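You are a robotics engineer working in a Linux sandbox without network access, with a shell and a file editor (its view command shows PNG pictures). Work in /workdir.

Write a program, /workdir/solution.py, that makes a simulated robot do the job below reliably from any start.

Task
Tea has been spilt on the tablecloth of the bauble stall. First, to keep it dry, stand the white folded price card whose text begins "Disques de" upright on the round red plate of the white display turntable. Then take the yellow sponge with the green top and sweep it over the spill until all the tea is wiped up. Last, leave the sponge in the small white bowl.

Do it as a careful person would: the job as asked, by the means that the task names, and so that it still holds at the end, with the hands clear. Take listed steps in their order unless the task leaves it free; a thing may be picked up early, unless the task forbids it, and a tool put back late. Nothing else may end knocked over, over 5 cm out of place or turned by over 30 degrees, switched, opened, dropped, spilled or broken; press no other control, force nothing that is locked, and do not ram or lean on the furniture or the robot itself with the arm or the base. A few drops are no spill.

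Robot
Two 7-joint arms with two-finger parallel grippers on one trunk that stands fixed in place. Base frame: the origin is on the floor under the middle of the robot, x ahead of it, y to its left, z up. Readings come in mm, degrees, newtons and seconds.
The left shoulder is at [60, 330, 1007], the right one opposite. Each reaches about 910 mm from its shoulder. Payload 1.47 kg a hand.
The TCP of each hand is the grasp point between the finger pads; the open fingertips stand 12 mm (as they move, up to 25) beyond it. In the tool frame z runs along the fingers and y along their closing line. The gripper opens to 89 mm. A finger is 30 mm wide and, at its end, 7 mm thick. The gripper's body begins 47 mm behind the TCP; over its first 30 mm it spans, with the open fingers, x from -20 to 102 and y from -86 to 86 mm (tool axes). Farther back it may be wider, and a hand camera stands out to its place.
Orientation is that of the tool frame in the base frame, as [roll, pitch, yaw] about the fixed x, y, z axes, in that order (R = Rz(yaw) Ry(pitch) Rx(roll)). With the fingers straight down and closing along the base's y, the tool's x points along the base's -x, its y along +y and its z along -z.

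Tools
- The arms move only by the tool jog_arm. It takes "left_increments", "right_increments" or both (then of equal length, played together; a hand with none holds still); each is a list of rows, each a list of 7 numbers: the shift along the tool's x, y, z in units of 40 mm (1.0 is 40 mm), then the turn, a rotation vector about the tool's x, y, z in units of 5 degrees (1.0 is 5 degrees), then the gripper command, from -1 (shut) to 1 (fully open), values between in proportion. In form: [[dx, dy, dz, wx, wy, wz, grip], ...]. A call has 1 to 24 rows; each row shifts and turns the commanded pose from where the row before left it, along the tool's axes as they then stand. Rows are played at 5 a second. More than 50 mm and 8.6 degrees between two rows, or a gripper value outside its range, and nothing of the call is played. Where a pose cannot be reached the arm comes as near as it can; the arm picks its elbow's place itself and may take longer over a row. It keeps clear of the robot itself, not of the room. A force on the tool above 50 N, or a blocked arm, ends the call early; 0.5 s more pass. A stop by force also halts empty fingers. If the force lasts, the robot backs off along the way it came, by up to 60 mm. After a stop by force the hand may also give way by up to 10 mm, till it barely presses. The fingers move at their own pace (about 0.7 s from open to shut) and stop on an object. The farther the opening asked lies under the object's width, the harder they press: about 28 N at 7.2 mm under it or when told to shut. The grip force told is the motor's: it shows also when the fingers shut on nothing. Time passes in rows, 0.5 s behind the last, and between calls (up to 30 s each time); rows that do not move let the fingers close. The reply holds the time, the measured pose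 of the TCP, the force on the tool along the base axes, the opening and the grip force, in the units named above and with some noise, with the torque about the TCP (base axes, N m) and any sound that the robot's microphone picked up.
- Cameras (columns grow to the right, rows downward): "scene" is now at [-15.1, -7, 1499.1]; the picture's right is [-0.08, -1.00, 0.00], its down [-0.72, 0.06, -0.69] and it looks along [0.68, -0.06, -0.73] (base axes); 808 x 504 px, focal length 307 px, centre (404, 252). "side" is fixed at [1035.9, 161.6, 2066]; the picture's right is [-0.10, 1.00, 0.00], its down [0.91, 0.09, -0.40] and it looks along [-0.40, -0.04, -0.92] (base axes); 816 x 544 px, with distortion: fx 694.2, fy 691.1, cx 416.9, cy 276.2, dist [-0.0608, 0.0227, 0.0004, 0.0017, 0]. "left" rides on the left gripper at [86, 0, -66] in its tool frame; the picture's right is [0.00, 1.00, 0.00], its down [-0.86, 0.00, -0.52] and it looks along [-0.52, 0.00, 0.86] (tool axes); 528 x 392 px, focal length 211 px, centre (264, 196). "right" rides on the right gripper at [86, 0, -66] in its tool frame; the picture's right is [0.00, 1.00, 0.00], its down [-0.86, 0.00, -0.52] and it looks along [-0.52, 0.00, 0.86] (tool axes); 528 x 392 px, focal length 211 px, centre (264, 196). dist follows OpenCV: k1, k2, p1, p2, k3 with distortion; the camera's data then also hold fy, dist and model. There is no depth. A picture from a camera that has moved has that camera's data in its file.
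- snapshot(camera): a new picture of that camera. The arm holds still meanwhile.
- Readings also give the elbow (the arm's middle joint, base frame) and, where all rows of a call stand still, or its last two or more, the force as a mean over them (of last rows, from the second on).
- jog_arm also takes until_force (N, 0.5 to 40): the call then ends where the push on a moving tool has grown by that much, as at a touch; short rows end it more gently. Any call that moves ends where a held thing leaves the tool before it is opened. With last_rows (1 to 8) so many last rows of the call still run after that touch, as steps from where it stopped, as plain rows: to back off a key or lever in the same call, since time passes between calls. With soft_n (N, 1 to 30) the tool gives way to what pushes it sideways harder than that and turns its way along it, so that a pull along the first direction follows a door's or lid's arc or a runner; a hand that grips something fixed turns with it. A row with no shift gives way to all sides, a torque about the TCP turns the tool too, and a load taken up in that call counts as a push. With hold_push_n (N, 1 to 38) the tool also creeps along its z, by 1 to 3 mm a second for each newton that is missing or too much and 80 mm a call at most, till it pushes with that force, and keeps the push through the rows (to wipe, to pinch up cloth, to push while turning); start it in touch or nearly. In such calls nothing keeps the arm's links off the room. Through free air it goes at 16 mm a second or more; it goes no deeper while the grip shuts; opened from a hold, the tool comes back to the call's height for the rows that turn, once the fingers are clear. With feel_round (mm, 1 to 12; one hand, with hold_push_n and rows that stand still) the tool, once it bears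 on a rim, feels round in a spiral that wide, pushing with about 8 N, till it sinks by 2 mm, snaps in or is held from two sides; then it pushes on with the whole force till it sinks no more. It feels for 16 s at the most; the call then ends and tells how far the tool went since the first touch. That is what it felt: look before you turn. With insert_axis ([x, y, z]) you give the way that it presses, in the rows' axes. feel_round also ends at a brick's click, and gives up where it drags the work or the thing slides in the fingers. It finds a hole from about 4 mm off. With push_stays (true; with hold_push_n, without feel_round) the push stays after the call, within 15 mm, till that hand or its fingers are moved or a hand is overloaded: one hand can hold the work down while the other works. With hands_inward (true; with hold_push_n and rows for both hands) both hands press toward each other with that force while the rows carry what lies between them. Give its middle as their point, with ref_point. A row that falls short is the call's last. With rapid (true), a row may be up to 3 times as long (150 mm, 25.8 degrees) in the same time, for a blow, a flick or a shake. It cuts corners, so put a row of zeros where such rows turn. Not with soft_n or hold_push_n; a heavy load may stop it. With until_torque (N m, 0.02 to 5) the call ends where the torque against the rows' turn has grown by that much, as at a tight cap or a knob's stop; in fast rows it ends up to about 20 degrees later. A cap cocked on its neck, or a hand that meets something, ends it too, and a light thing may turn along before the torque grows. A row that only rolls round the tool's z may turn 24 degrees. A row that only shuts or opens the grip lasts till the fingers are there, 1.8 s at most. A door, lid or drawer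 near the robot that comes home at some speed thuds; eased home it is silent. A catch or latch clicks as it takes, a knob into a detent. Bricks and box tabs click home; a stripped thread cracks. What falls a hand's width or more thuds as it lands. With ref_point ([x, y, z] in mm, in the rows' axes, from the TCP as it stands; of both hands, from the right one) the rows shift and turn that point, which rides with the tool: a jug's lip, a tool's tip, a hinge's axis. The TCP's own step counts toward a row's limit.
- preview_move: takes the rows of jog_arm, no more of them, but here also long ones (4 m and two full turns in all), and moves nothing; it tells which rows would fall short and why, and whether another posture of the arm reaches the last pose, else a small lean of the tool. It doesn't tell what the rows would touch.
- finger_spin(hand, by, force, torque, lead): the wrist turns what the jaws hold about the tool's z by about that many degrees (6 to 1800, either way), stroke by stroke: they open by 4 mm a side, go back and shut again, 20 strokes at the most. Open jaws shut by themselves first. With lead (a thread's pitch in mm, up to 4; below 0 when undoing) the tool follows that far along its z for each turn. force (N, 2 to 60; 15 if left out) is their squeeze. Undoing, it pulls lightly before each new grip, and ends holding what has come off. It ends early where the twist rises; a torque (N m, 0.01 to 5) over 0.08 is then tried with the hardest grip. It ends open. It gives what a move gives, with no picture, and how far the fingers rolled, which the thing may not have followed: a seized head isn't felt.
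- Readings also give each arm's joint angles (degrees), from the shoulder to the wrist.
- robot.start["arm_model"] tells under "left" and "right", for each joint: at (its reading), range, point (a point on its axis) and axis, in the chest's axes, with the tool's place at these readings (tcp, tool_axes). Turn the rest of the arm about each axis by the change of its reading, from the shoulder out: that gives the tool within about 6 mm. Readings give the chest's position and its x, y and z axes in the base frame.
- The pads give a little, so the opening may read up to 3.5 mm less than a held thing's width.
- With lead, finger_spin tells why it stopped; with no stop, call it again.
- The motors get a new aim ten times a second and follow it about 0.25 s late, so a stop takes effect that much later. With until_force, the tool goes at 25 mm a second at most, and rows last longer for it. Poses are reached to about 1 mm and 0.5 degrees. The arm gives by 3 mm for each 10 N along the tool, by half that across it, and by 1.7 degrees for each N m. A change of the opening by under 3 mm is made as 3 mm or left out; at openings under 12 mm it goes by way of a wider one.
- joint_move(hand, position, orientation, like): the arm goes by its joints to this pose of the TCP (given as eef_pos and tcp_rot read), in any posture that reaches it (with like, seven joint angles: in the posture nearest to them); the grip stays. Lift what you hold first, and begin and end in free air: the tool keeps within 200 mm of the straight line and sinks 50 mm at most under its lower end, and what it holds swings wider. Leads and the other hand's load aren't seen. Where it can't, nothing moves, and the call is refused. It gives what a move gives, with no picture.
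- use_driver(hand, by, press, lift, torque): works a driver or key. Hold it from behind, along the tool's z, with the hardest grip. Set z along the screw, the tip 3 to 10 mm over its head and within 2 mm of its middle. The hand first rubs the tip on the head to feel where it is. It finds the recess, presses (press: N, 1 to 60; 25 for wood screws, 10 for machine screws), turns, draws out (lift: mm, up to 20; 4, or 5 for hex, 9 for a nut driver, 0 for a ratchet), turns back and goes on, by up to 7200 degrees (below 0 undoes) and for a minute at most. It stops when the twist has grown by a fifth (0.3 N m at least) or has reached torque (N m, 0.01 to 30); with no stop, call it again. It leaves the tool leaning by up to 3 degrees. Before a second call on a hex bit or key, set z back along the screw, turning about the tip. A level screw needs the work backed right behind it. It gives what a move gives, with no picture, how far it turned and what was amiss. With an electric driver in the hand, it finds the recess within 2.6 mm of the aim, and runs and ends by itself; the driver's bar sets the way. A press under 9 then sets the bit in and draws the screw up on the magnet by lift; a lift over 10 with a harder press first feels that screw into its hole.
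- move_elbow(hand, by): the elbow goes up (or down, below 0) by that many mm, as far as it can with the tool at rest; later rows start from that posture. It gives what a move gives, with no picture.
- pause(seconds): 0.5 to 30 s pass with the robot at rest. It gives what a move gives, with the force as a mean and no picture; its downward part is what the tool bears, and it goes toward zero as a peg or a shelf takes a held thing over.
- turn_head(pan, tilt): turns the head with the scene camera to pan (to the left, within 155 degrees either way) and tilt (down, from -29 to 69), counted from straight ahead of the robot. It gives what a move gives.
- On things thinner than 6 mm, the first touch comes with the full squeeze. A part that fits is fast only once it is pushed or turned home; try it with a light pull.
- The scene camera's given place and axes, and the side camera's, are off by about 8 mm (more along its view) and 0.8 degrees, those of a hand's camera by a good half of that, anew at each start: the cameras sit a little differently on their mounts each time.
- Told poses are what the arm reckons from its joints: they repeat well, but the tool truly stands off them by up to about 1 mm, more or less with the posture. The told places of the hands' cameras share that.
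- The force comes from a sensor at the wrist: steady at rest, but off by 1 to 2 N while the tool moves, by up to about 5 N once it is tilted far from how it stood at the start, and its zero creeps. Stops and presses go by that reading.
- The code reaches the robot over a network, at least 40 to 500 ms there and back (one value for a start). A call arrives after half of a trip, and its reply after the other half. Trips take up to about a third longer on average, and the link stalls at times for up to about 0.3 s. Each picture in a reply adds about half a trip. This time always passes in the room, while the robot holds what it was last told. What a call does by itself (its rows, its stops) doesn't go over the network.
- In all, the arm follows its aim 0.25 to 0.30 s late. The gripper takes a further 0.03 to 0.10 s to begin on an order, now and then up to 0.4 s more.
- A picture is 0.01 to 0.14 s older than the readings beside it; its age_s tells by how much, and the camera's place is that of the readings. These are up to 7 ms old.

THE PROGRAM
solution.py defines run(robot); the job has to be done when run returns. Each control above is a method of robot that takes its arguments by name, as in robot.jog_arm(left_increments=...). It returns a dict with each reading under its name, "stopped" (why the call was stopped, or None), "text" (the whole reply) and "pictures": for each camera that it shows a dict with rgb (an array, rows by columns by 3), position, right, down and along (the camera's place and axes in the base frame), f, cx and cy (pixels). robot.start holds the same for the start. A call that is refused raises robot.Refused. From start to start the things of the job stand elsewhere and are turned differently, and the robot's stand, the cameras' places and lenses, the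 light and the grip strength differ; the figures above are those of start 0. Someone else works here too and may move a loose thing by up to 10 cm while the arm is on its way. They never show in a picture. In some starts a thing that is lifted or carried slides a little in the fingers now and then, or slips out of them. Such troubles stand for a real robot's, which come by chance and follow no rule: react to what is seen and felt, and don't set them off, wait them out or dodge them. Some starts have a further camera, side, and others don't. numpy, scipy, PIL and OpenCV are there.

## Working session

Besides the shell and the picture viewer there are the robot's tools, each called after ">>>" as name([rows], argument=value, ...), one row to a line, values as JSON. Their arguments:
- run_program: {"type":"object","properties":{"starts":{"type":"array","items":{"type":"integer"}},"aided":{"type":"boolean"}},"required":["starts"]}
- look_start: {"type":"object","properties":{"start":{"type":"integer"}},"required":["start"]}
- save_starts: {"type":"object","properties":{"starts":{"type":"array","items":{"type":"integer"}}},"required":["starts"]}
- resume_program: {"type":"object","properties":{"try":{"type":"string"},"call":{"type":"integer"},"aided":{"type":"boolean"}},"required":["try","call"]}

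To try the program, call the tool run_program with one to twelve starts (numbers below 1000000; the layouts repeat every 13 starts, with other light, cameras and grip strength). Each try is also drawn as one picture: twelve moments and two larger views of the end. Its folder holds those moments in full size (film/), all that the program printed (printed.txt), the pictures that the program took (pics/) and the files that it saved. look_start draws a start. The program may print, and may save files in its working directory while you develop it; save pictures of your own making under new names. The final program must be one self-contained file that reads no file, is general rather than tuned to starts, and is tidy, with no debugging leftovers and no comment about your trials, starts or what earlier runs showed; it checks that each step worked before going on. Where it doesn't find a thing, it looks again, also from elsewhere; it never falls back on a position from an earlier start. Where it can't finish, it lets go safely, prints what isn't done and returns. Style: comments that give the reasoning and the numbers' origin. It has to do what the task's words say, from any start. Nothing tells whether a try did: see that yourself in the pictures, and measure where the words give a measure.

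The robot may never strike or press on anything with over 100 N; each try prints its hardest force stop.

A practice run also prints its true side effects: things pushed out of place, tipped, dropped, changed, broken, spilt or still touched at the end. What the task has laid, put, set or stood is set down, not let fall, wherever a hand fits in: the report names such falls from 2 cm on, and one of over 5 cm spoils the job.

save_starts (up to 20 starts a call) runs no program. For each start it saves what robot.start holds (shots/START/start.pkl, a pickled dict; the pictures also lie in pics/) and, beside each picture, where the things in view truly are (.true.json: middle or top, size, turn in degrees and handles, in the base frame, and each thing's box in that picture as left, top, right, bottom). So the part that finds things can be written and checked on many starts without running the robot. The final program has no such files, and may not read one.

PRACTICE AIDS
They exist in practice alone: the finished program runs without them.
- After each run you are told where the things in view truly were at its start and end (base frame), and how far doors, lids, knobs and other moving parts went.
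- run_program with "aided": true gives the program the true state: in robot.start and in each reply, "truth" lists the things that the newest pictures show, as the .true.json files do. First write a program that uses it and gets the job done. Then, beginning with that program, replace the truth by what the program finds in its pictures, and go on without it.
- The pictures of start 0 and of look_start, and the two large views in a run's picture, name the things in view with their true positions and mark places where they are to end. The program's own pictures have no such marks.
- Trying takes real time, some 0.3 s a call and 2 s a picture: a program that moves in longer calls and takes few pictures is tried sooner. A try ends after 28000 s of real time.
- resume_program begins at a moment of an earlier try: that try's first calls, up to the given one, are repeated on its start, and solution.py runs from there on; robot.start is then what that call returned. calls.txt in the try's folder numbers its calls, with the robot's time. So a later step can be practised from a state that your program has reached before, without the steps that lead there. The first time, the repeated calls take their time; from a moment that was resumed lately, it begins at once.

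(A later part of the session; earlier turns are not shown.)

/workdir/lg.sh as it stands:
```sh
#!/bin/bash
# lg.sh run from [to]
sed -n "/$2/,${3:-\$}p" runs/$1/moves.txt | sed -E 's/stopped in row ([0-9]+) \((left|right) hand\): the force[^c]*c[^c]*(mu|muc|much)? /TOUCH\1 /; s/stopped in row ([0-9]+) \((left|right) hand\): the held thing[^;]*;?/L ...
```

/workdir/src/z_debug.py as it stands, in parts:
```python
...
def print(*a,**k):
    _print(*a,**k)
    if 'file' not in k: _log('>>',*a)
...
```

```bash
cd /workdir && ls runs/022_start20 && cat runs/022_start20/printed.txt | head -60; sed -n 40,110p runs/022_start20/moves.txt | cut -c1-220
```

```text
calls.txt
film
film.png
log.pkl
moves.txt
pics
printed.txt
solution.py
Looking again: stopped in row 2 (left hand): the held thing left the tool; the commanded pose is now the measu
tea left 0
Done.
30 t68.5 l 7  [491.0,168.0,988.9] [-180.0,-31.4,-20.4] [0.2,0.9,0.6] 88.8 0.0 q [38,-21,-18,146,-16,23,11]  
31 snap left pic 10 c[554,-313,787]y74.0t0 s[621,-41,766] b[555,166,774] p[632,407,796]
   mounting left 6 664 [-0.77  1.1   0.29  0.06  0.1   0.07]
32 t72.1 l 7  [485.3,409.0,988.3] [179.8,-31.6,10.5] [0.3,0.9,0.4] 88.8 0.1 q [14,-29,-25,151,-26,26,19]  
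33 snap left pic 11 c[554,-313,787]y74.0t0 s[621,-41,766] b[555,166,774] p[632,407,796]
   mounting left 7 967 [-0.52  1.59 -0.11  0.02  0.13  0.02]
34 t74.7 l 2  [484.5,409.4,1030.1] [-179.6,-31.6,10.2] [0.3,0.9,0.3] 88.8 0.0 q [15,-32,-24,146,-24,34,17]  
35 t76.6 l 5  [409.3,530.0,1029.8] [179.8,0.2,20.3] [-0.2,0.2,-0.1] 88.8 0.0 q [15,-19,-39,121,-12,74,1]  
36 t78.8 joint_move left [-4.6, -16.1, -22.3, 121.8, -6.4, 73.1, -4.0] None
37 t81.8 r 11  [493.9,-108.7,987.3] [179.7,-31.2,26.9] [0.2,-0.3,-0.2] 88.8 0.1 q [22,-15,5,142,2,21,-1]  
38 snap right pic 12 c[554,-313,787]y74.0t0 s[621,-41,766] b[555,166,774] p[632,407,796]
   mounting right 6 232 [-0.11 -2.22  4.   -0.17  0.08 -0.03]
39 t84.4 r 6  [483.4,-337.9,988.1] [-179.8,-31.3,-0.9] [0.1,0.4,-0.4] 88.8 0.1 q [2,-29,-4,153,-3,24,2]  
40 snap right pic 13 c[554,-313,787]y74.0t0 s[621,-41,766] b[555,166,774] p[632,407,796]
   mounting right 7 425 [ 0.01 -2.45  4.08 -0.15  0.09 -0.04]
   fit plate 4 1.13 [633. 406. 750.] 0.0 err [ 1. -1.] 0.1s
   fit sponge 4 1.10 [622.5 -41.  750. ] 163.0 err [1.5 0. ] 0.3s
   fit bowl 4 0.94 [557. 166. 750.] 0.0 err [2. 0.] 0.3s
   fit card 4 0.80 [ 554.5 -313.   750. ] 73.8 err [0.5 0. ] -0.2 5.0s
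41 t93.9 r 13  [435.5,-342.4,881.3] [179.9,-18.2,77.2] [0.2,0.1,0.2] 88.8 0.0 q [40,-17,-50,146,6,44,-90]  
42 snap right pic 14 c[554,-313,787]y74.0t0 s[621,-41,766] b[555,166,774] p[632,407,796]
   mounting right 8 496 [ 0.16 -2.56  4.35 -0.14  0.11 -0.03]
43 t95.7 r 1  [435.0,-342.6,914.8] [180.0,-18.0,76.8] [0.3,0.2,-0.2] 88.8 0.0 q [37,-21,-46,143,2,50,-86]  
44 t98.8 r 12  [575.0,-346.1,904.3] [-179.9,0.0,2.2] [0.4,0.3,0.3] 88.8 0.2 q [31,14,-35,112,10,56,-11]  
45 snap right pic 15 c[554,-313,787]y74.0t0 s[621,-41,766] b[555,166,774] p[632,407,796]
   mounting right 9 602 [ 0.19 -2.57  4.91 -0.14  0.12 -0.02]
   fit card 2 0.93 [ 554.5 -312.5  750. ] 73.8 err [0.5 0.5] -0.2 0.3s
   words 0.26
   words 0.8
   plan card right [ 554. -312.  813.   74.    0.] [ 540. -280.  813.  -40.    0.]
46 t101.2 r 1  [574.8,-345.9,914.3] [-179.9,-0.1,2.3] [0.3,0.4,0.1] 62.0 0.1 q [31,13,-35,111,9,57,-11]  
47 t104.4 r 12  [555.0,-312.5,869.4] [-179.9,0.2,73.5] [0.1,0.3,0.1] 62.0 0.1 q [29,13,-29,119,8,49,-77]  
48 snap right pic 16 c[554,-313,787]y74.0t0 s[621,-41,766] b[555,166,774] p[632,407,796]
   mounting right 10 689 [ 0.29 -2.51  4.79 -0.15  0.13 -0.01]
   fit card 1 0.76 [ 554.  -312.5  750. ] 73.8 err [0.  0.5] -0.2 0.1s
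49 t106.2 r 1  [552.8,-312.6,857.7] [-179.8,0.2,73.5] [0.2,0.0,0.3] 62.0 0.0 q [29,14,-28,120,8,47,-77]  
50 t108.9 r 8 {'until_force': 4} [554.5,-312.2,811.6] [179.9,0.1,73.8] [0.2,0.2,-0.2] 62.0 0.0 q [27,19,-26,122,12,40,-80]  
51 t110.7 r 3  [554.4,-312.3,812.4] [179.8,0.1,73.8] [0.2,-0.1,0.1] 30.0 0.1 q [27,19,-26,122,12,40,-80]  
52 t112.8 r 3  [554.4,-312.3,812.4] [179.8,0.1,73.8] [0.1,-0.3,-0.1] 17.6 5.0 q [27,19,-26,122,12,40,-80]  c[554,-313,788]y74.0t0 s[621,-41,766] b[555,166,774] p[632,407,796]
53 t114.7 r 2  [554.1,-312.1,828.1] [179.8,0.1,73.8] [0.4,0.2,0.2] 18.0 6.4 q [28,17,-26,121,11,43,-79]  c[554,-313,804]y74.0t0 s[621,-41,766] b[555,166,774] p[632,407,796]
54 t120.2 r 19  [540.9,-279.9,828.8] [-179.7,0.2,-39.9] [0.3,0.1,0.0] 18.0 5.9 q [51,19,-46,123,21,44,30]  c[540,-279,804]y-40.0t0 s[621,-41,766] b[555,166,774] p[632,407,796]
55 t123.1 r 14 {'until_force': 2} [540.5,-280.5,811.4] [179.6,0.2,-39.9] [0.1,0.5,0.2] 18.0 6.1 q [49,22,-44,123,23,42,29] stopped in row 10 (right hand): the force on the tool changed by as mu c[539,-280,787]y-40.0t0 s[
56 t124.9 r 3  [540.7,-280.4,811.5] [179.6,0.2,-39.9] [0.4,0.3,0.4] 62.4 0.1 q [49,22,-44,123,23,42,29]  
57 t126.3 r 3  [540.0,-280.3,866.5] [-179.7,0.2,-39.9] [0.1,0.2,-0.1] 62.4 0.0 q [53,14,-49,122,15,48,34]  
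   plan card left [ 540. -280.  817.  -40.   30.] None
58 t128.4 r 5  [539.7,-279.9,1030.4] [179.8,0.1,-39.9] [0.2,0.5,-0.3] 62.4 0.1 q [55,1,-50,105,0,73,45]  
59 t130.8 r 8  [409.7,-530.2,1028.5] [-179.6,0.0,-19.9] [0.0,0.7,0.1] 62.4 0.0 q [43,-33,-58,120,-28,80,14]  
60 t132.7 joint_move right [-4.6, -16.0, -22.2, 121.8, -6.3, 73.1, -4.4] None
61 t138.7 l 22  [539.6,-280.0,872.0] [179.9,-29.9,-39.9] [-0.2,0.7,0.4] 62.0 0.1 q [41,50,16,70,-32,33,32]  
62 snap left pic 17 c[540,-280,787]y-40.0t0 s[621,-41,766] b[555,166,774] p[632,407,796]
   mounting left 8 1075 [-0.48  1.58 -0.07  0.02  0.13  0.02]
   fit card 1 0.75 [ 540.  -280.5  750. ] 140.0 err [ 0.  -0.5] 0.0 0.1s
63 t141.3 l 1  [540.1,-280.3,861.3] [179.9,-29.9,-39.9] [0.1,1.0,0.6] 62.0 0.1 q [42,51,16,70,-32,32,32]  
64 t143.9 l 8 {'until_force': 4} [539.8,-281.0,817.0] [179.9,-29.9,-39.9] [0.3,0.6,0.4] 62.0 0.1 q [43,55,14,70,-33,28,34]  
65 t145.7 l 3  [539.7,-281.1,817.3] [-179.7,-30.2,-40.1] [0.2,0.9,0.4] 30.0 0.1 q [43,55,13,70,-34,28,34]  
66 t147.8 l 3  [539.7,-281.1,817.3] [-179.7,-30.2,-40.1] [0.3,0.9,0.4] 17.2 4.3 q [43,55,13,70,-34,28,34]  c[539,-280,788]y-40.0t0 s[621,-41,766] b[555,166,774] p[632,407,796]
67 t148.9 l 2  [540.0,-280.9,831.7] [179.9,-29.9,-39.9] [0.2,1.0,0.3] 16.4 0.7 q [42,54,14,70,-33,30,33] stopped in row 2 (left hand): the held thing left the tool; the comman c[540,-280,795]y-40.0t1 s[621,-41,766] b[555
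>> Looking again: stopped in row 2 (left hand): the held thing left the tool; the commanded pose is now the measu
68 pause {'seconds': 0.5}
69 t151.2 l 1  [540.0,-280.9,832.6] [-180.0,-29.8,-39.9] [-0.2,1.0,0.1] 16.8 1.2 q [42,54,14,70,-33,30,33]  c[540,-280,796]y-40.0t1 s[621,-41,766] b[555,166,774] p[632,407,796]
70 t152.4 l 2  [540.6,-279.9,832.1] [179.9,-30.2,-49.9] [0.4,1.2,0.3] 16.8 1.4 q [37,54,20,72,-32,27,20]  c[540,-279,796]y-50.0t1 s[621,-41,766] b[555,166,774] p[632,407,796]
71 t154.7 l 14 {'until_force': 2} [539.5,-280.0,822.3] [179.9,-30.2,-49.9] [0.0,0.7,0.4] 17.2 2.1 q [37,55,20,72,-32,26,21] stopped in row 7 (left hand): the force on the tool changed by as much c[541,-281,787]y-50.0t0 s
72 t156.5 l 3  [540.1,-279.8,822.8] [-179.9,-30.0,-50.0] [0.2,0.8,0.6] 62.0 0.1 q [37,55,20,71,-32,27,20]  
73 t158.0 l 3  [540.4,-280.0,878.9] [-179.9,-30.0,-49.9] [0.3,0.9,0.7] 62.0 0.0 q [36,50,22,71,-30,32,18]  
74 t159.4 l 3  [540.1,-280.0,878.1] [-179.9,-30.0,-50.0] [0.1,0.7,-0.1] 62.0 0.0 q [36,50,22,71,-30,32,18]  
75 t160.8 l 2  [539.8,-280.0,914.5] [-179.9,-30.0,-50.0] [0.2,1.0,0.3] 62.0 0.1 q [36,48,23,69,-28,36,17]  
76 t162.5 l 3  [540.2,-279.6,1030.1] [179.7,-30.1,-49.8] [0.1,1.1,0.3] 62.0 0.0 q [37,44,26,57,-24,52,12]  
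77 t167.6 l 21  [411.6,530.6,1031.2] [180.0,0.0,19.9] [0.2,0.1,0.0] 62.0 0.2 q [-14,-14,-13,121,-3,73,-6]  
78 t168.8 joint_move left [-5.0, -15.8, -21.9, 121.7, -6.1, 73.1, -4.6] None
79 t170.9 r 6  [445.7,-347.7,925.0] [179.9,-23.4,-18.9] [-0.1,-0.1,-0.5] 62.4 0.0 q [-2,-26,1,157,-14,27,29]  
80 snap right pic 18 c[541,-281,787]y-50.0t0 s[621,-41,766] b[555,166,774] p[632,407,796]
```

```bash
cd /workdir && ./lg.sh 022_start20 '^80 snap' '/^135 /' | grep -v mounting
```

```text
80 snap right pic 18 c[541,-281,787]y-50.0t0 s[621,-41,766] b[555,166,774]
81 t173.2 r 4  [451,-199,921] [179,-28,6] [0,-0,-0] 62.4 0.0 q [11,-22,8,158,-12,16,24]  
82 snap right pic 19 c[541,-281,787]y-50.0t0 s[621,-41,766] b[555,166,774]
   fit card 2 0.78 [ 542.  -280.5  750. ] 130.0 err [1.  0] 0.0 0.5s
   plan card left [ 542. -280.  817.  -50.   30.] None
83 t175.9 r 3  [451,-200,1030] [-179,-28,5] [0,-0,-0] 62.4 0.0 q [15,-32,4,146,-6,38,18]  
84 t178.5 r 9  [409,-530,1029] [-179,0,-20] [0,0,-0] 62.4 0.1 q [0,-16,-26,121,-7,73,-3]  
85 t179.6 joint_move right [-4, -15, -22, 121, -6, 73, -4] None
86 t184.9 l 22  [544,-280,871] [-180,-29,-49] [0,1,-0] 62.0 0.1 q [39,51,17,70,-24,31,15]  
87 snap left pic 20 c[541,-281,787]y-50.0t0 s[621,-41,766] b[555,166,774]
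   fit card 1 0.68 [ 542.  -282.5  750. ] 130.0 err [ 1.  -1] 0.0 0.1s
88 t186.8 l 1  [543,-282,864] [-179,-30,-49] [-0,0,0] 62.0 0.0 q [40,51,17,70,-24,30,15]  
89 t189.5 l 8 {4} [541,-283,816] [179,-30,-50] [0,0,0] 62.0 0.1 q [40,55,15,71,-25,24,16]  
90 t191.2 l 3  [541,-283,816] [179,-30,-50] [0,0,0] 30.0 0.1 q [40,55,15,71,-25,24,16]  
91 t192.8 l 3  [541,-283,816] [179,-30,-50] [0,0,0] 17.6 5.5 q [40,55,15,71,-25,24,16]  c[541,-282,788]y-50.0t0 s[621,-41,766] b[555,166,774]
92 t194.1 l 2  [541,-283,832] [-179,-30,-50] [-0,0,0] 17.6 4.1 q [41,54,15,71,-25,26,16]  c[541,-282,804]y-50.0t1 s[621,-41,766] b[555,166,774]
93 t199.7 l 24  [636,103,831] [-179,-30,-109] [-0,0,0] 17.6 4.1 q [-28,58,57,85,-18,59,-85]  c[636,105,803]y-109.0t0 s[621,-41,766] b[555,166,774]
94 t203.1 l 13  [632,405,879] [179,-29,-79] [0,0,0] 17.6 3.9 q [-65,47,62,97,-12,58,-85]  c[631,407,851]y-80.0t1 s[621,-41,766] b[555,166,774]
95 snap left pic 21 c[631,408,851]y-80.0t1 s[621,-41,766] b[555,166,774]
   fit plate 1 0.94 [633.  405.5 750. ] 0.0 err [ 1.  -1] 0.0s
96 t206.7 l 15 {2} [633,406,861] [-179,-29,-80] [0,0,0] 18.0 5.3 q [-65,48,61,98,-13,56,-86] TOUCH12 c[632,408,833]y-80.0t0 s[621,-41,766] b[555,166,774]
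97 t208.5 l 3  [633,406,861] [-179,-29,-80] [0,0,0] 61.6 0.1 q [-65,48,61,98,-13,56,-86]  
98 t209.9 l 3  [632,407,916] [-179,-29,-80] [-0,0,0] 61.6 0.1 q [-66,44,64,94,-10,62,-85]  
99 t213.5 l 13  [552,315,918] [-180,-32,7] [0,0,0] 61.6 0.0 q [-149,6,148,144,-37,10,40]  
100 snap left pic 22 c[632,408,833]y-80.0t0 s[621,-41,766] b[555,166,774]
101 t215.9 l 5  [541,485,920] [179,-28,7] [0,0,0] 61.6 0.0 q [-128,9,108,140,-9,15,-5]  
102 snap left pic 23 c[632,408,833]y-80.0t0 s[621,-41,766] b[555,166,774]
   fit plate 2 1.00 [633.5 406.5 750. ] 0.0 err [ 1.5 -0] 0.0s
   fit card 2 0.82 [634.5 407.5 796. ] 99.2 err [ 2.5 -0] -0.8 0.6s
   plan sponge right [645. -48. 785. -17.   5.] None
103 t219.2 l 3  [542,485,1031] [179,-28,7] [0,0,0] 61.6 0.1 q [-142,21,127,129,-21,37,4]  
104 t221.0 l 5  [410,529,1030] [180,-0,19] [0,0,0] 61.6 0.0 q [-151,24,130,121,-19,75,6]  
105 t225.2 joint_move left [-5, -15, -21, 121, -6, 73, -4] None
106 t229.9 r 16  [645,-47,841] [179,-5,-17] [0,0,-0] 78.4 0.1 q [23,39,3,82,-7,54,48]  
107 snap right pic 24 c[632,408,833]y-80.0t0 s[621,-41,766] b[555,166,774]
   fit sponge 1 0.98 [623. -42. 750.] 163.0 err [ 2. -1.] 0.1s
   fit filled bowl 1 0.00 None 0.0  0.0s
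108 t232.4 r 1  [645,-49,829] [-179,-4,-17] [0,0,-0] 78.4 0.1 q [23,40,4,83,-7,52,47]  
109 t235.0 r 8 {4} [645,-48,785] [179,-5,-17] [0,0,0] 78.4 0.1 q [24,44,3,84,-8,48,48]  
110 t236.8 r 3  [646,-47,787] [180,-5,-17] [-0,0,3] 47.6 5.7 q [24,44,3,84,-8,48,48]  c[632,408,833]y-80.0t0 s[622,-41,766] b[555,166,774]
111 t237.9 r 1  [645,-48,796] [179,-5,-16] [0,0,-0] 47.2 5.3 q [24,43,3,84,-7,49,48]  c[632,408,833]y-80.0t0 s[620,-41,772] b[555,166,774]
112 t242.1 r 17  [523,-178,801] [-180,-4,99] [0,0,-0] 46.8 4.6 q [-15,20,32,124,-10,37,-76]  c[632,408,833]y-80.0t0 s[528,-204,776] b[555,166,774]
113 t244.8 r 15 {3} [524,-179,789] [180,-4,99] [0,0,1] 47.2 5.7 q [-14,22,31,124,-11,36,-75] TOUCH10 c[632,408,833]y-80.0t0 s[529,-204,766] b[555,166,774]
114 t248.8 r 16 {6} [600,-165,787] [-179,-4,100] [-1,0,2] 47.2 5.7 q [-9,34,27,105,-15,44,-75]  c[632,408,833]y-80.0t0 s[605,-191,766] b[555,166,774]
115 t252.8 r 16 {6} [524,-179,787] [179,-5,100] [1,0,2] 47.2 5.5 q [-15,22,31,125,-11,34,-76]  c[632,408,833]y-80.0t0 s[531,-205,766] b[555,166,774]
116 t255.0 r 7 {6} [517,-150,786] [-179,-5,100] [0,-1,3] 47.6 5.9 q [-11,23,31,124,-11,35,-72]  c[632,408,833]y-80.0t0 s[522,-177,767] b[555,166,774]
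117 t259.4 r 18 {6} [600,-131,786] [-179,-5,100] [-1,0,3] 47.6 5.9 q [-5,36,28,102,-15,45,-71]  c[632,408,833]y-80.0t0 s[603,-157,766] b[555,166,774]
118 t263.6 r 17 {6} [519,-148,788] [179,-4,100] [2,0,2] 47.2 5.6 q [-10,23,31,124,-12,35,-71]  c[632,408,833]y-80.0t0 s[526,-174,766] b[555,166,774]
119 t264.7 r 1  [518,-148,799] [-179,-4,100] [0,0,-0] 46.8 4.5 q [-11,21,32,123,-11,37,-72]  c[632,408,833]y-80.0t0 s[523,-174,774] b[555,166,774]
120 t267.6 r 7  [558,-315,831] [179,-38,80] [-0,0,0] 46.8 4.7 q [-54,26,45,122,29,43,-114]  c[632,408,833]y-80.0t0 s[557,-323,796] b[555,166,774]
121 snap right pic 25 c[632,408,833]y-80.0t0 s[557,-323,796] b[555,166,774]
>> tea left 0
   plan sponge right [600. -35. 785. 163.   5.] None
122 t270.2 r 1  [558,-316,832] [179,-38,80] [0,0,-0] 46.8 4.4 q [-54,26,45,122,29,43,-114]  c[632,408,833]y-80.0t0 s[557,-324,797] b[555,166,774]
123 t274.0 r 14  [556,50,833] [-180,-38,90] [0,0,0] 46.8 4.4 q [-8,39,43,108,20,24,-83]  c[632,408,833]y-80.0t0 s[557,43,798] b[555,166,774]
124 snap right pic 26 c[632,408,833]y-80.0t0 s[557,42,798] b[555,166,774]
   fit bowl 1 0.91 [554.5 166.5 750. ] 0.0 err [-0.5  0] 0.0s
125 t275.6 r 1  [556,50,847] [-180,-38,90] [0,0,-0] 46.8 4.6 q [-8,37,44,108,21,26,-82]  c[632,408,833]y-80.0t0 s[557,43,812] b[555,166,774]
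126 t278.9 r 12  [581,196,884] [180,-43,49] [0,0,0] 46.8 4.8 q [43,38,3,96,16,2,-20]  c[632,408,833]y-80.0t0 s[578,193,849] b[555,166,774]
127 t280.3 r 3  [573,190,858] [180,-43,50] [0,0,0] 46.8 4.3 q [41,39,6,99,16,-2,-22]  c[632,408,833]y-80.0t0 s[571,187,822] b[555,166,774]
128 t284.9 r 23 {3} [566,180,829] [180,-43,49] [0,0,2] 47.2 4.7 q [39,41,9,102,16,-7,-23] TOUCH19 c[632,408,833]y-80.0t0 s[563,177,795] b[555,166,774]
129 t286.5 r 3  [566,181,828] [180,-43,49] [0,0,0] 70.0 0.1 q [39,41,9,102,16,-7,-23]  
130 t288.1 r 3  [566,181,828] [180,-43,49] [0,0,0] 88.8 0.0 q [39,41,9,102,16,-7,-23]  
131 t289.7 r 4  [543,154,865] [180,-43,49] [0,0,-0] 88.8 0.1 q [36,32,11,112,17,-7,-23]  
132 t291.5 r 5  [544,154,1029] [180,-43,49] [0,0,0] 88.8 0.0 q [44,15,0,106,11,15,-14]  
133 t295.9 r 18  [412,-530,1031] [180,0,-20] [0,0,0] 88.8 0.1 q [14,-18,-38,120,-11,74,0]  
134 t297.3 joint_move right [-5, -16, -21, 121, -6, 72, -4] None
135 t300.3 l 11  [473,110,923] [180,-24,-16] [0,1,0] 61.6 0.1 q [15,-10,13,144,-7,21,19]  
```

View /workdir/runs/022_start20/film.png

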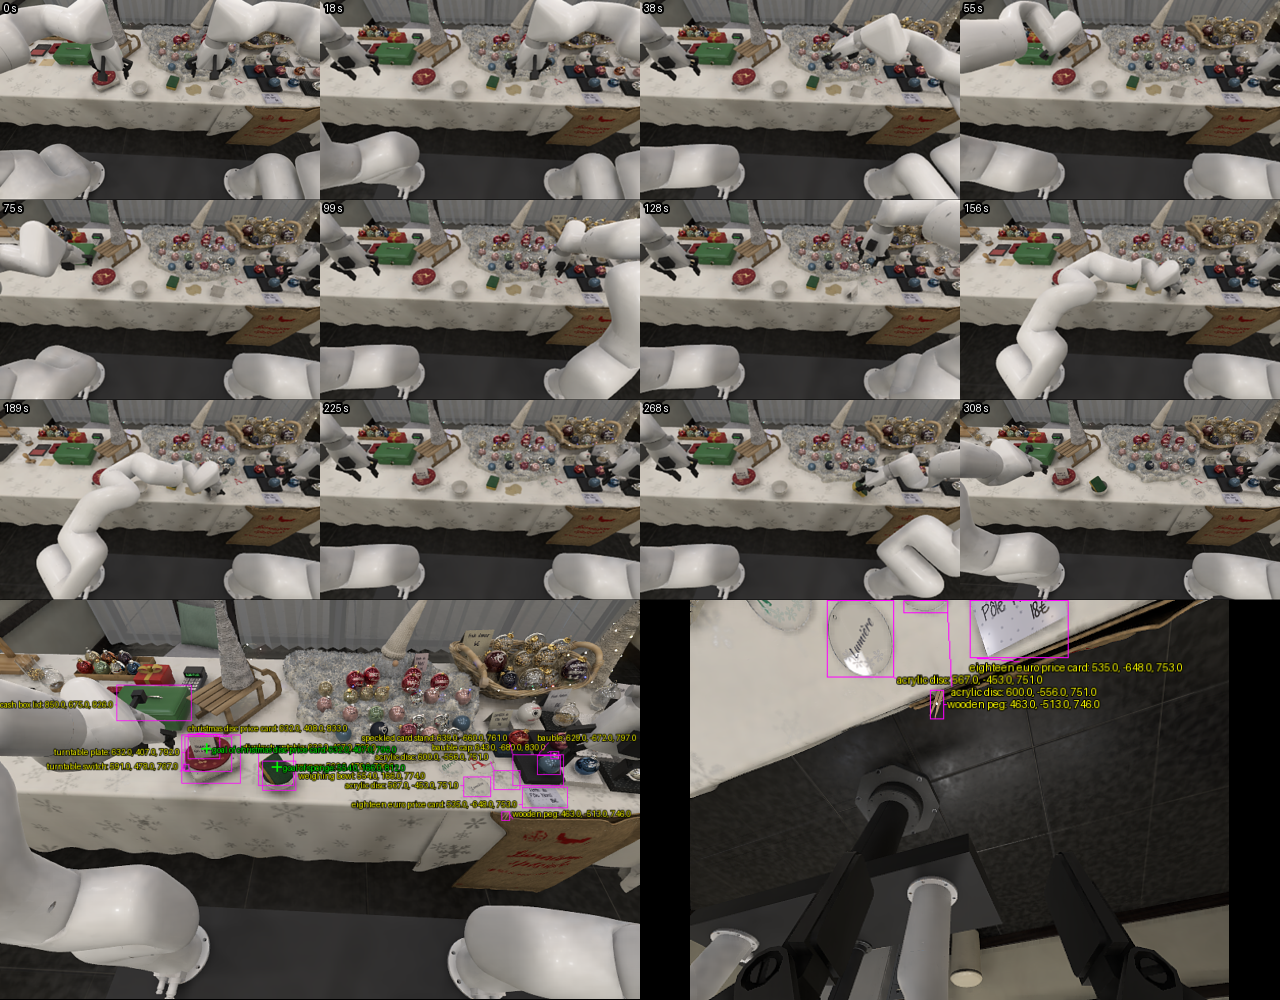

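```bash
cd /workdir && cp solution.py sol_dbg_022.py && printf 'def run(robot):\n    pass\n' > solution.py && grep -n "^ *\(6[5-9]\|7[0-3]\)[ .:]" runs/022_start20/calls.txt | cut -c1-200
```

```text
65:65 145.7 s jog_arm
66:66 147.8 s jog_arm
67:67 148.9 s jog_arm
68:68 150.2 s pause
69:69 151.2 s jog_arm
70:70 152.4 s jog_arm
71:71 154.7 s jog_arm
72:72 156.5 s jog_arm
73:73 158.0 s jog_arm
```

>>> resume_program(try="022_start20", call=67)

```text
start 20: the program ran to its end; ended at 149 s after 0 calls; force stops 0; side effects: card left broken; card left is still touched; sponge was laid on the spill, not wiped over it; picture: runs/023_start20/film.png
truly, at the start (base frame, mm): christmas disc price card middle [554.0, -313.0, 787.0], turned 74.0 degrees; turntable top [632.0, 407.0, 796.0], turned -145.0 degrees; sponge middle [621.0, -41.0, 766.0]; weighing bowl middle [555.0, 166.0, 774.0], turned -93.0 degrees; bauble middle [741.0, -147.0, 814.0], turned -27.0 degrees; turntable plate middle [632.0, 407.0, 792.0], turned to 0.0 degrees (shut 0.0, open 360.0); bauble cap middle [757.0, -115.0, 823.0], turned -27.0 degrees; display turntable middle [632.0, 407.0, 768.0], turned -145.0 degrees; turntable switch middle [591.0, 478.0, 767.0], slid to 0.0 (shut 0.0, open 14.0); acrylic disc middle [644.0, -387.0, 751.0], turned -52.0 degrees; bauble middle [749.0, -30.0, 786.0], turned -25.0 degrees; bauble middle [770.0, -253.0, 787.0], turned -32.0 degrees; acrylic disc middle [567.0, -453.0, 751.0], turned -60.0 degrees; bauble cap middle [788.0, -223.0, 794.0], turned -32.0 degrees; bauble middle [753.0, -323.0, 790.0], turned -33.0 degrees; bauble cap middle [773.0, -293.0, 797.0], turned -33.0 degrees
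truly, at the end (base frame, mm): christmas disc price card middle [540.0, -280.0, 795.0], turned -40.0 degrees; turntable top [632.0, 407.0, 796.0], turned -145.0 degrees; sponge middle [621.0, -41.0, 766.0]; weighing bowl middle [555.0, 166.0, 774.0], turned -93.0 degrees; acrylic disc middle [644.0, -387.0, 751.0], turned -52.0 degrees; acrylic disc middle [567.0, -453.0, 751.0], turned -60.0 degrees; bauble middle [753.0, -323.0, 790.0], turned -33.0 degrees; bauble middle [770.0, -253.0, 787.0], turned -32.0 degrees; bauble cap middle [773.0, -293.0, 797.0], turned -33.0 degrees; bauble middle [741.0, -147.0, 814.0], turned -27.0 degrees; bauble middle [754.0, -403.0, 789.0], turned -36.0 degrees; bauble cap middle [776.0, -373.0, 795.0], turned -36.0 degrees; bauble cap middle [788.0, -223.0, 794.0], turned -32.0 degrees; acrylic disc middle [669.0, -491.0, 751.0], turned -62.0 degrees; wooden peg middle [463.0, -513.0, 746.0], turned -90.0 degrees; bauble cap middle [757.0, -115.0, 823.0], turned -27.0 degrees
truly, parts that move: turntable plate turns from 0 (shut) to 360 (open) degrees: 0 at the start, 0 to 0 on the way, 0 at the end; turntable switch slides from 0 (shut) to 14 (open) mm: 0 at the start, 0 to 0 on the way, 0 at the end
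```

>>> resume_program(try="022_start20", call=66)

```text
start 20: the program ran to its end; ended at 148 s after 0 calls; force stops 0; side effects: card left broken; card left is still touched; sponge was laid on the spill, not wiped over it; picture: runs/024_start20/film.png
truly, at the start (base frame, mm): christmas disc price card middle [554.0, -313.0, 787.0], turned 74.0 degrees; turntable top [632.0, 407.0, 796.0], turned -145.0 degrees; sponge middle [621.0, -41.0, 766.0]; weighing bowl middle [555.0, 166.0, 774.0], turned -93.0 degrees; bauble middle [741.0, -147.0, 814.0], turned -27.0 degrees; turntable plate middle [632.0, 407.0, 792.0], turned to 0.0 degrees (shut 0.0, open 360.0); bauble cap middle [757.0, -115.0, 823.0], turned -27.0 degrees; display turntable middle [632.0, 407.0, 768.0], turned -145.0 degrees; turntable switch middle [591.0, 478.0, 767.0], slid to 0.0 (shut 0.0, open 14.0); acrylic disc middle [644.0, -387.0, 751.0], turned -52.0 degrees; bauble middle [749.0, -30.0, 786.0], turned -25.0 degrees; bauble middle [770.0, -253.0, 787.0], turned -32.0 degrees; acrylic disc middle [567.0, -453.0, 751.0], turned -60.0 degrees; bauble cap middle [788.0, -223.0, 794.0], turned -32.0 degrees; bauble middle [753.0, -323.0, 790.0], turned -33.0 degrees; bauble cap middle [773.0, -293.0, 797.0], turned -33.0 degrees
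truly, at the end (base frame, mm): christmas disc price card middle [539.0, -280.0, 788.0], turned -40.0 degrees; turntable top [632.0, 407.0, 796.0], turned -145.0 degrees; sponge middle [621.0, -41.0, 766.0]; weighing bowl middle [555.0, 166.0, 774.0], turned -93.0 degrees; acrylic disc middle [644.0, -387.0, 751.0], turned -52.0 degrees; acrylic disc middle [567.0, -453.0, 751.0], turned -60.0 degrees; bauble middle [753.0, -323.0, 790.0], turned -33.0 degrees; bauble middle [770.0, -253.0, 787.0], turned -32.0 degrees; bauble cap middle [773.0, -293.0, 797.0], turned -33.0 degrees; bauble middle [741.0, -147.0, 814.0], turned -27.0 degrees; bauble middle [754.0, -403.0, 789.0], turned -36.0 degrees; bauble cap middle [776.0, -373.0, 795.0], turned -36.0 degrees; bauble cap middle [788.0, -223.0, 794.0], turned -32.0 degrees; acrylic disc middle [669.0, -491.0, 751.0], turned -62.0 degrees; wooden peg middle [463.0, -513.0, 746.0], turned -90.0 degrees; bauble cap middle [757.0, -115.0, 823.0], turned -27.0 degrees
truly, parts that move: turntable plate turns from 0 (shut) to 360 (open) degrees: 0 at the start, 0 to 0 on the way, 0 at the end; turntable switch slides from 0 (shut) to 14 (open) mm: 0 at the start, 0 to 0 on the way, 0 at the end
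```

>>> resume_program(try="022_start20", call=65)

```text
start 20: the program ran to its end; ended at 146 s after 0 calls; force stops 0; side effects: sponge was laid on the spill, not wiped over it; picture: runs/025_start20/film.png
truly, at the start (base frame, mm): christmas disc price card middle [554.0, -313.0, 787.0], turned 74.0 degrees; turntable top [632.0, 407.0, 796.0], turned -145.0 degrees; sponge middle [621.0, -41.0, 766.0]; weighing bowl middle [555.0, 166.0, 774.0], turned -93.0 degrees; bauble middle [741.0, -147.0, 814.0], turned -27.0 degrees; turntable plate middle [632.0, 407.0, 792.0], turned to 0.0 degrees (shut 0.0, open 360.0); bauble cap middle [757.0, -115.0, 823.0], turned -27.0 degrees; display turntable middle [632.0, 407.0, 768.0], turned -145.0 degrees; turntable switch middle [591.0, 478.0, 767.0], slid to 0.0 (shut 0.0, open 14.0); acrylic disc middle [644.0, -387.0, 751.0], turned -52.0 degrees; bauble middle [749.0, -30.0, 786.0], turned -25.0 degrees; bauble middle [770.0, -253.0, 787.0], turned -32.0 degrees; acrylic disc middle [567.0, -453.0, 751.0], turned -60.0 degrees; bauble cap middle [788.0, -223.0, 794.0], turned -32.0 degrees; bauble middle [753.0, -323.0, 790.0], turned -33.0 degrees; bauble cap middle [773.0, -293.0, 797.0], turned -33.0 degrees
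truly, at the end (base frame, mm): christmas disc price card middle [540.0, -280.0, 787.0], turned -40.0 degrees; turntable top [632.0, 407.0, 796.0], turned -145.0 degrees; sponge middle [621.0, -41.0, 766.0]; weighing bowl middle [555.0, 166.0, 774.0], turned -93.0 degrees; acrylic disc middle [644.0, -387.0, 751.0], turned -52.0 degrees; acrylic disc middle [567.0, -453.0, 751.0], turned -60.0 degrees; bauble middle [753.0, -323.0, 790.0], turned -33.0 degrees; bauble middle [770.0, -253.0, 787.0], turned -32.0 degrees; bauble cap middle [773.0, -293.0, 797.0], turned -33.0 degrees; bauble middle [741.0, -147.0, 814.0], turned -27.0 degrees; bauble middle [754.0, -403.0, 789.0], turned -36.0 degrees; bauble cap middle [776.0, -373.0, 795.0], turned -36.0 degrees; bauble cap middle [788.0, -223.0, 794.0], turned -32.0 degrees; acrylic disc middle [669.0, -491.0, 751.0], turned -62.0 degrees; wooden peg middle [463.0, -513.0, 746.0], turned -90.0 degrees; bauble cap middle [757.0, -115.0, 823.0], turned -27.0 degrees
truly, parts that move: turntable plate turns from 0 (shut) to 360 (open) degrees: 0 at the start, 0 to 0 on the way, 0 at the end; turntable switch slides from 0 (shut) to 14 (open) mm: 0 at the start, 0 to 0 on the way, 0 at the end
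```

```bash
cd /workdir && cat > solution.py <<'EOF'
def run(robot):
    def grip(o,n=2):
        r=robot.jog_arm(left_increments=[[0]*6+[o/44.5-1]]*n)
        return f"{o}:{r['left_opening']}/{r['left_grasp_force']}"
    for k in range(12):
        d=(k%3)-1
        print(*[grip(o+d) for o in (28,25,21.9,18.8,15.7)])
        grip(40,3)
EOF
```

```text
(no output)
```

>>> resume_program(try="022_start20", call=65)

```text
start 20: the program ran to its end; ended at 251 s after 72 calls; force stops 0; side effects: sponge was laid on the spill, not wiped over it; picture: runs/026_start20/film.png
truly, at the start (base frame, mm): christmas disc price card middle [554.0, -313.0, 787.0], turned 74.0 degrees; turntable top [632.0, 407.0, 796.0], turned -145.0 degrees; sponge middle [621.0, -41.0, 766.0]; weighing bowl middle [555.0, 166.0, 774.0], turned -93.0 degrees; bauble middle [741.0, -147.0, 814.0], turned -27.0 degrees; turntable plate middle [632.0, 407.0, 792.0], turned to 0.0 degrees (shut 0.0, open 360.0); bauble cap middle [757.0, -115.0, 823.0], turned -27.0 degrees; display turntable middle [632.0, 407.0, 768.0], turned -145.0 degrees; turntable switch middle [591.0, 478.0, 767.0], slid to 0.0 (shut 0.0, open 14.0); acrylic disc middle [644.0, -387.0, 751.0], turned -52.0 degrees; bauble middle [749.0, -30.0, 786.0], turned -25.0 degrees; bauble middle [770.0, -253.0, 787.0], turned -32.0 degrees; acrylic disc middle [567.0, -453.0, 751.0], turned -60.0 degrees; bauble cap middle [788.0, -223.0, 794.0], turned -32.0 degrees; bauble middle [753.0, -323.0, 790.0], turned -33.0 degrees; bauble cap middle [773.0, -293.0, 797.0], turned -33.0 degrees
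truly, at the end (base frame, mm): christmas disc price card middle [543.0, -283.0, 787.0], turned -41.0 degrees; turntable top [632.0, 407.0, 796.0], turned -145.0 degrees; sponge middle [621.0, -41.0, 766.0]; weighing bowl middle [555.0, 166.0, 774.0], turned -93.0 degrees; acrylic disc middle [644.0, -387.0, 751.0], turned -52.0 degrees; acrylic disc middle [567.0, -453.0, 751.0], turned -60.0 degrees; bauble middle [753.0, -323.0, 790.0], turned -33.0 degrees; bauble middle [770.0, -253.0, 787.0], turned -32.0 degrees; bauble cap middle [773.0, -293.0, 797.0], turned -33.0 degrees; bauble middle [741.0, -147.0, 814.0], turned -27.0 degrees; bauble middle [754.0, -403.0, 789.0], turned -36.0 degrees; bauble cap middle [776.0, -373.0, 795.0], turned -36.0 degrees; bauble cap middle [788.0, -223.0, 794.0], turned -32.0 degrees; acrylic disc middle [669.0, -491.0, 751.0], turned -62.0 degrees; wooden peg middle [463.0, -513.0, 746.0], turned -90.0 degrees; bauble cap middle [757.0, -115.0, 823.0], turned -27.0 degrees
truly, parts that move: turntable plate turns from 0 (shut) to 360 (open) degrees: 0 at the start, 0 to 0 on the way, 0 at the end; turntable switch slides from 0 (shut) to 14 (open) mm: 0 at the start, 0 to 0 on the way, 0 at the end
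27:26.8/0.1 24:24.0/0.4 20.9:21.2/2.6 17.8:18.8/4.9 14.7:17.2/6.5
28:27.6/0.0 25:24.8/0.2 21.9:22.4/1.9 18.8:19.6/3.2 15.7:18.0/5.1
29:29.2/0.0 26:26.0/0.0 22.9:23.6/0.7 19.8:20.0/7.4 16.7:18.4/5.4
27:26.4/0.0 24:23.6/0.4 20.9:21.6/1.2 17.8:18.8/3.2 14.7:16.8/7.4
28:28.0/0.0 25:25.2/0.1 21.9:22.8/2.7 18.8:19.6/2.6 15.7:17.6/5.7
29:28.8/0.1 26:26.0/0.0 22.9:23.2/0.7 19.8:20.0/3.2 16.7:18.0/4.4
27:27.2/0.1 24:24.4/0.1 20.9:21.6/2.8 17.8:18.8/4.0 14.7:16.8/7.6
28:28.0/0.1 25:25.2/0.1 21.9:21.2/16.2 18.8:19.6/3.4 15.7:17.6/4.4
29:29.2/0.0 26:26.4/0.0 22.9:23.6/0.7 19.8:22.0/4.7 16.7:18.4/3.4
27:26.8/0.0 24:23.6/0.1 20.9:21.6/2.6 17.8:18.8/3.7 14.7:17.2/6.6
28:28.4/0.0 25:25.6/0.1 21.9:22.4/2.4 18.8:19.2/3.3 15.7:17.6/5.6
29:28.8/0.0 26:25.6/0.1 22.9:23.2/0.5 19.8:20.0/2.2 16.7:18.0/4.3
```

```bash
cd /workdir && cat > solution.py <<'EOF'
def run(robot):
    def grip(os):
        r=robot.jog_arm(left_increments=[[0]*6+[o/44.5-1] for o in os])
        return f"{os[-1]}:{r['left_opening']}/{r['left_grasp_force']}"
    for k in range(20):
        e=13.5+(k%3)*0.5
        print(grip([e+3.1*i for i in (5,5,4,4,3,3,2,2,1,1,0,0,0)]),end=' ')
        grip([40]*3)
EOF
```

```text
(no output)
```

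>>> resume_program(try="022_start20", call=65)

```text
start 20: the program ran to its end; ended at 257 s after 40 calls; force stops 0; side effects: sponge was laid on the spill, not wiped over it; picture: runs/027_start20/film.png
truly, at the start (base frame, mm): christmas disc price card middle [554.0, -313.0, 787.0], turned 74.0 degrees; turntable top [632.0, 407.0, 796.0], turned -145.0 degrees; sponge middle [621.0, -41.0, 766.0]; weighing bowl middle [555.0, 166.0, 774.0], turned -93.0 degrees; bauble middle [741.0, -147.0, 814.0], turned -27.0 degrees; turntable plate middle [632.0, 407.0, 792.0], turned to 0.0 degrees (shut 0.0, open 360.0); bauble cap middle [757.0, -115.0, 823.0], turned -27.0 degrees; display turntable middle [632.0, 407.0, 768.0], turned -145.0 degrees; turntable switch middle [591.0, 478.0, 767.0], slid to 0.0 (shut 0.0, open 14.0); acrylic disc middle [644.0, -387.0, 751.0], turned -52.0 degrees; bauble middle [749.0, -30.0, 786.0], turned -25.0 degrees; bauble middle [770.0, -253.0, 787.0], turned -32.0 degrees; acrylic disc middle [567.0, -453.0, 751.0], turned -60.0 degrees; bauble cap middle [788.0, -223.0, 794.0], turned -32.0 degrees; bauble middle [753.0, -323.0, 790.0], turned -33.0 degrees; bauble cap middle [773.0, -293.0, 797.0], turned -33.0 degrees
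truly, at the end (base frame, mm): christmas disc price card middle [543.0, -284.0, 787.0], turned -47.0 degrees; turntable top [632.0, 407.0, 796.0], turned -145.0 degrees; sponge middle [621.0, -41.0, 766.0]; weighing bowl middle [555.0, 166.0, 774.0], turned -93.0 degrees; acrylic disc middle [644.0, -387.0, 751.0], turned -52.0 degrees; acrylic disc middle [567.0, -453.0, 751.0], turned -60.0 degrees; bauble middle [753.0, -323.0, 790.0], turned -33.0 degrees; bauble middle [770.0, -253.0, 787.0], turned -32.0 degrees; bauble cap middle [773.0, -293.0, 797.0], turned -33.0 degrees; bauble middle [741.0, -147.0, 814.0], turned -27.0 degrees; bauble middle [754.0, -403.0, 789.0], turned -36.0 degrees; bauble cap middle [776.0, -373.0, 795.0], turned -36.0 degrees; bauble cap middle [788.0, -223.0, 794.0], turned -32.0 degrees; acrylic disc middle [669.0, -491.0, 751.0], turned -62.0 degrees; wooden peg middle [463.0, -513.0, 746.0], turned -90.0 degrees; bauble cap middle [757.0, -115.0, 823.0], turned -27.0 degrees
truly, parts that move: turntable plate turns from 0 (shut) to 360 (open) degrees: 0 at the start, 0 to 0 on the way, 0 at the end; turntable switch slides from 0 (shut) to 14 (open) mm: 0 at the start, 0 to 0 on the way, 0 at the end
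13.5:16.4/7.7 14.0:16.4/7.7 14.5:16.8/6.7 13.5:16.0/8.8 14.0:16.4/7.4 14.5:16.8/6.7 13.5:16.4/8.2 14.0:16.4/7.1 14.5:16.8/6.4 13.5:16.4/7.8 14.0:16.4/7.4 14.5:16.8/7.1 13.5:16.4/6.8 14.0:16.4/7.3 14.5:16.8/6.5 13.5:16.4/7.2 14.0:16.4/7.9 14.5:16.8/7.0 13.5:16.8/9.0 14.0:16.4/8.6
```

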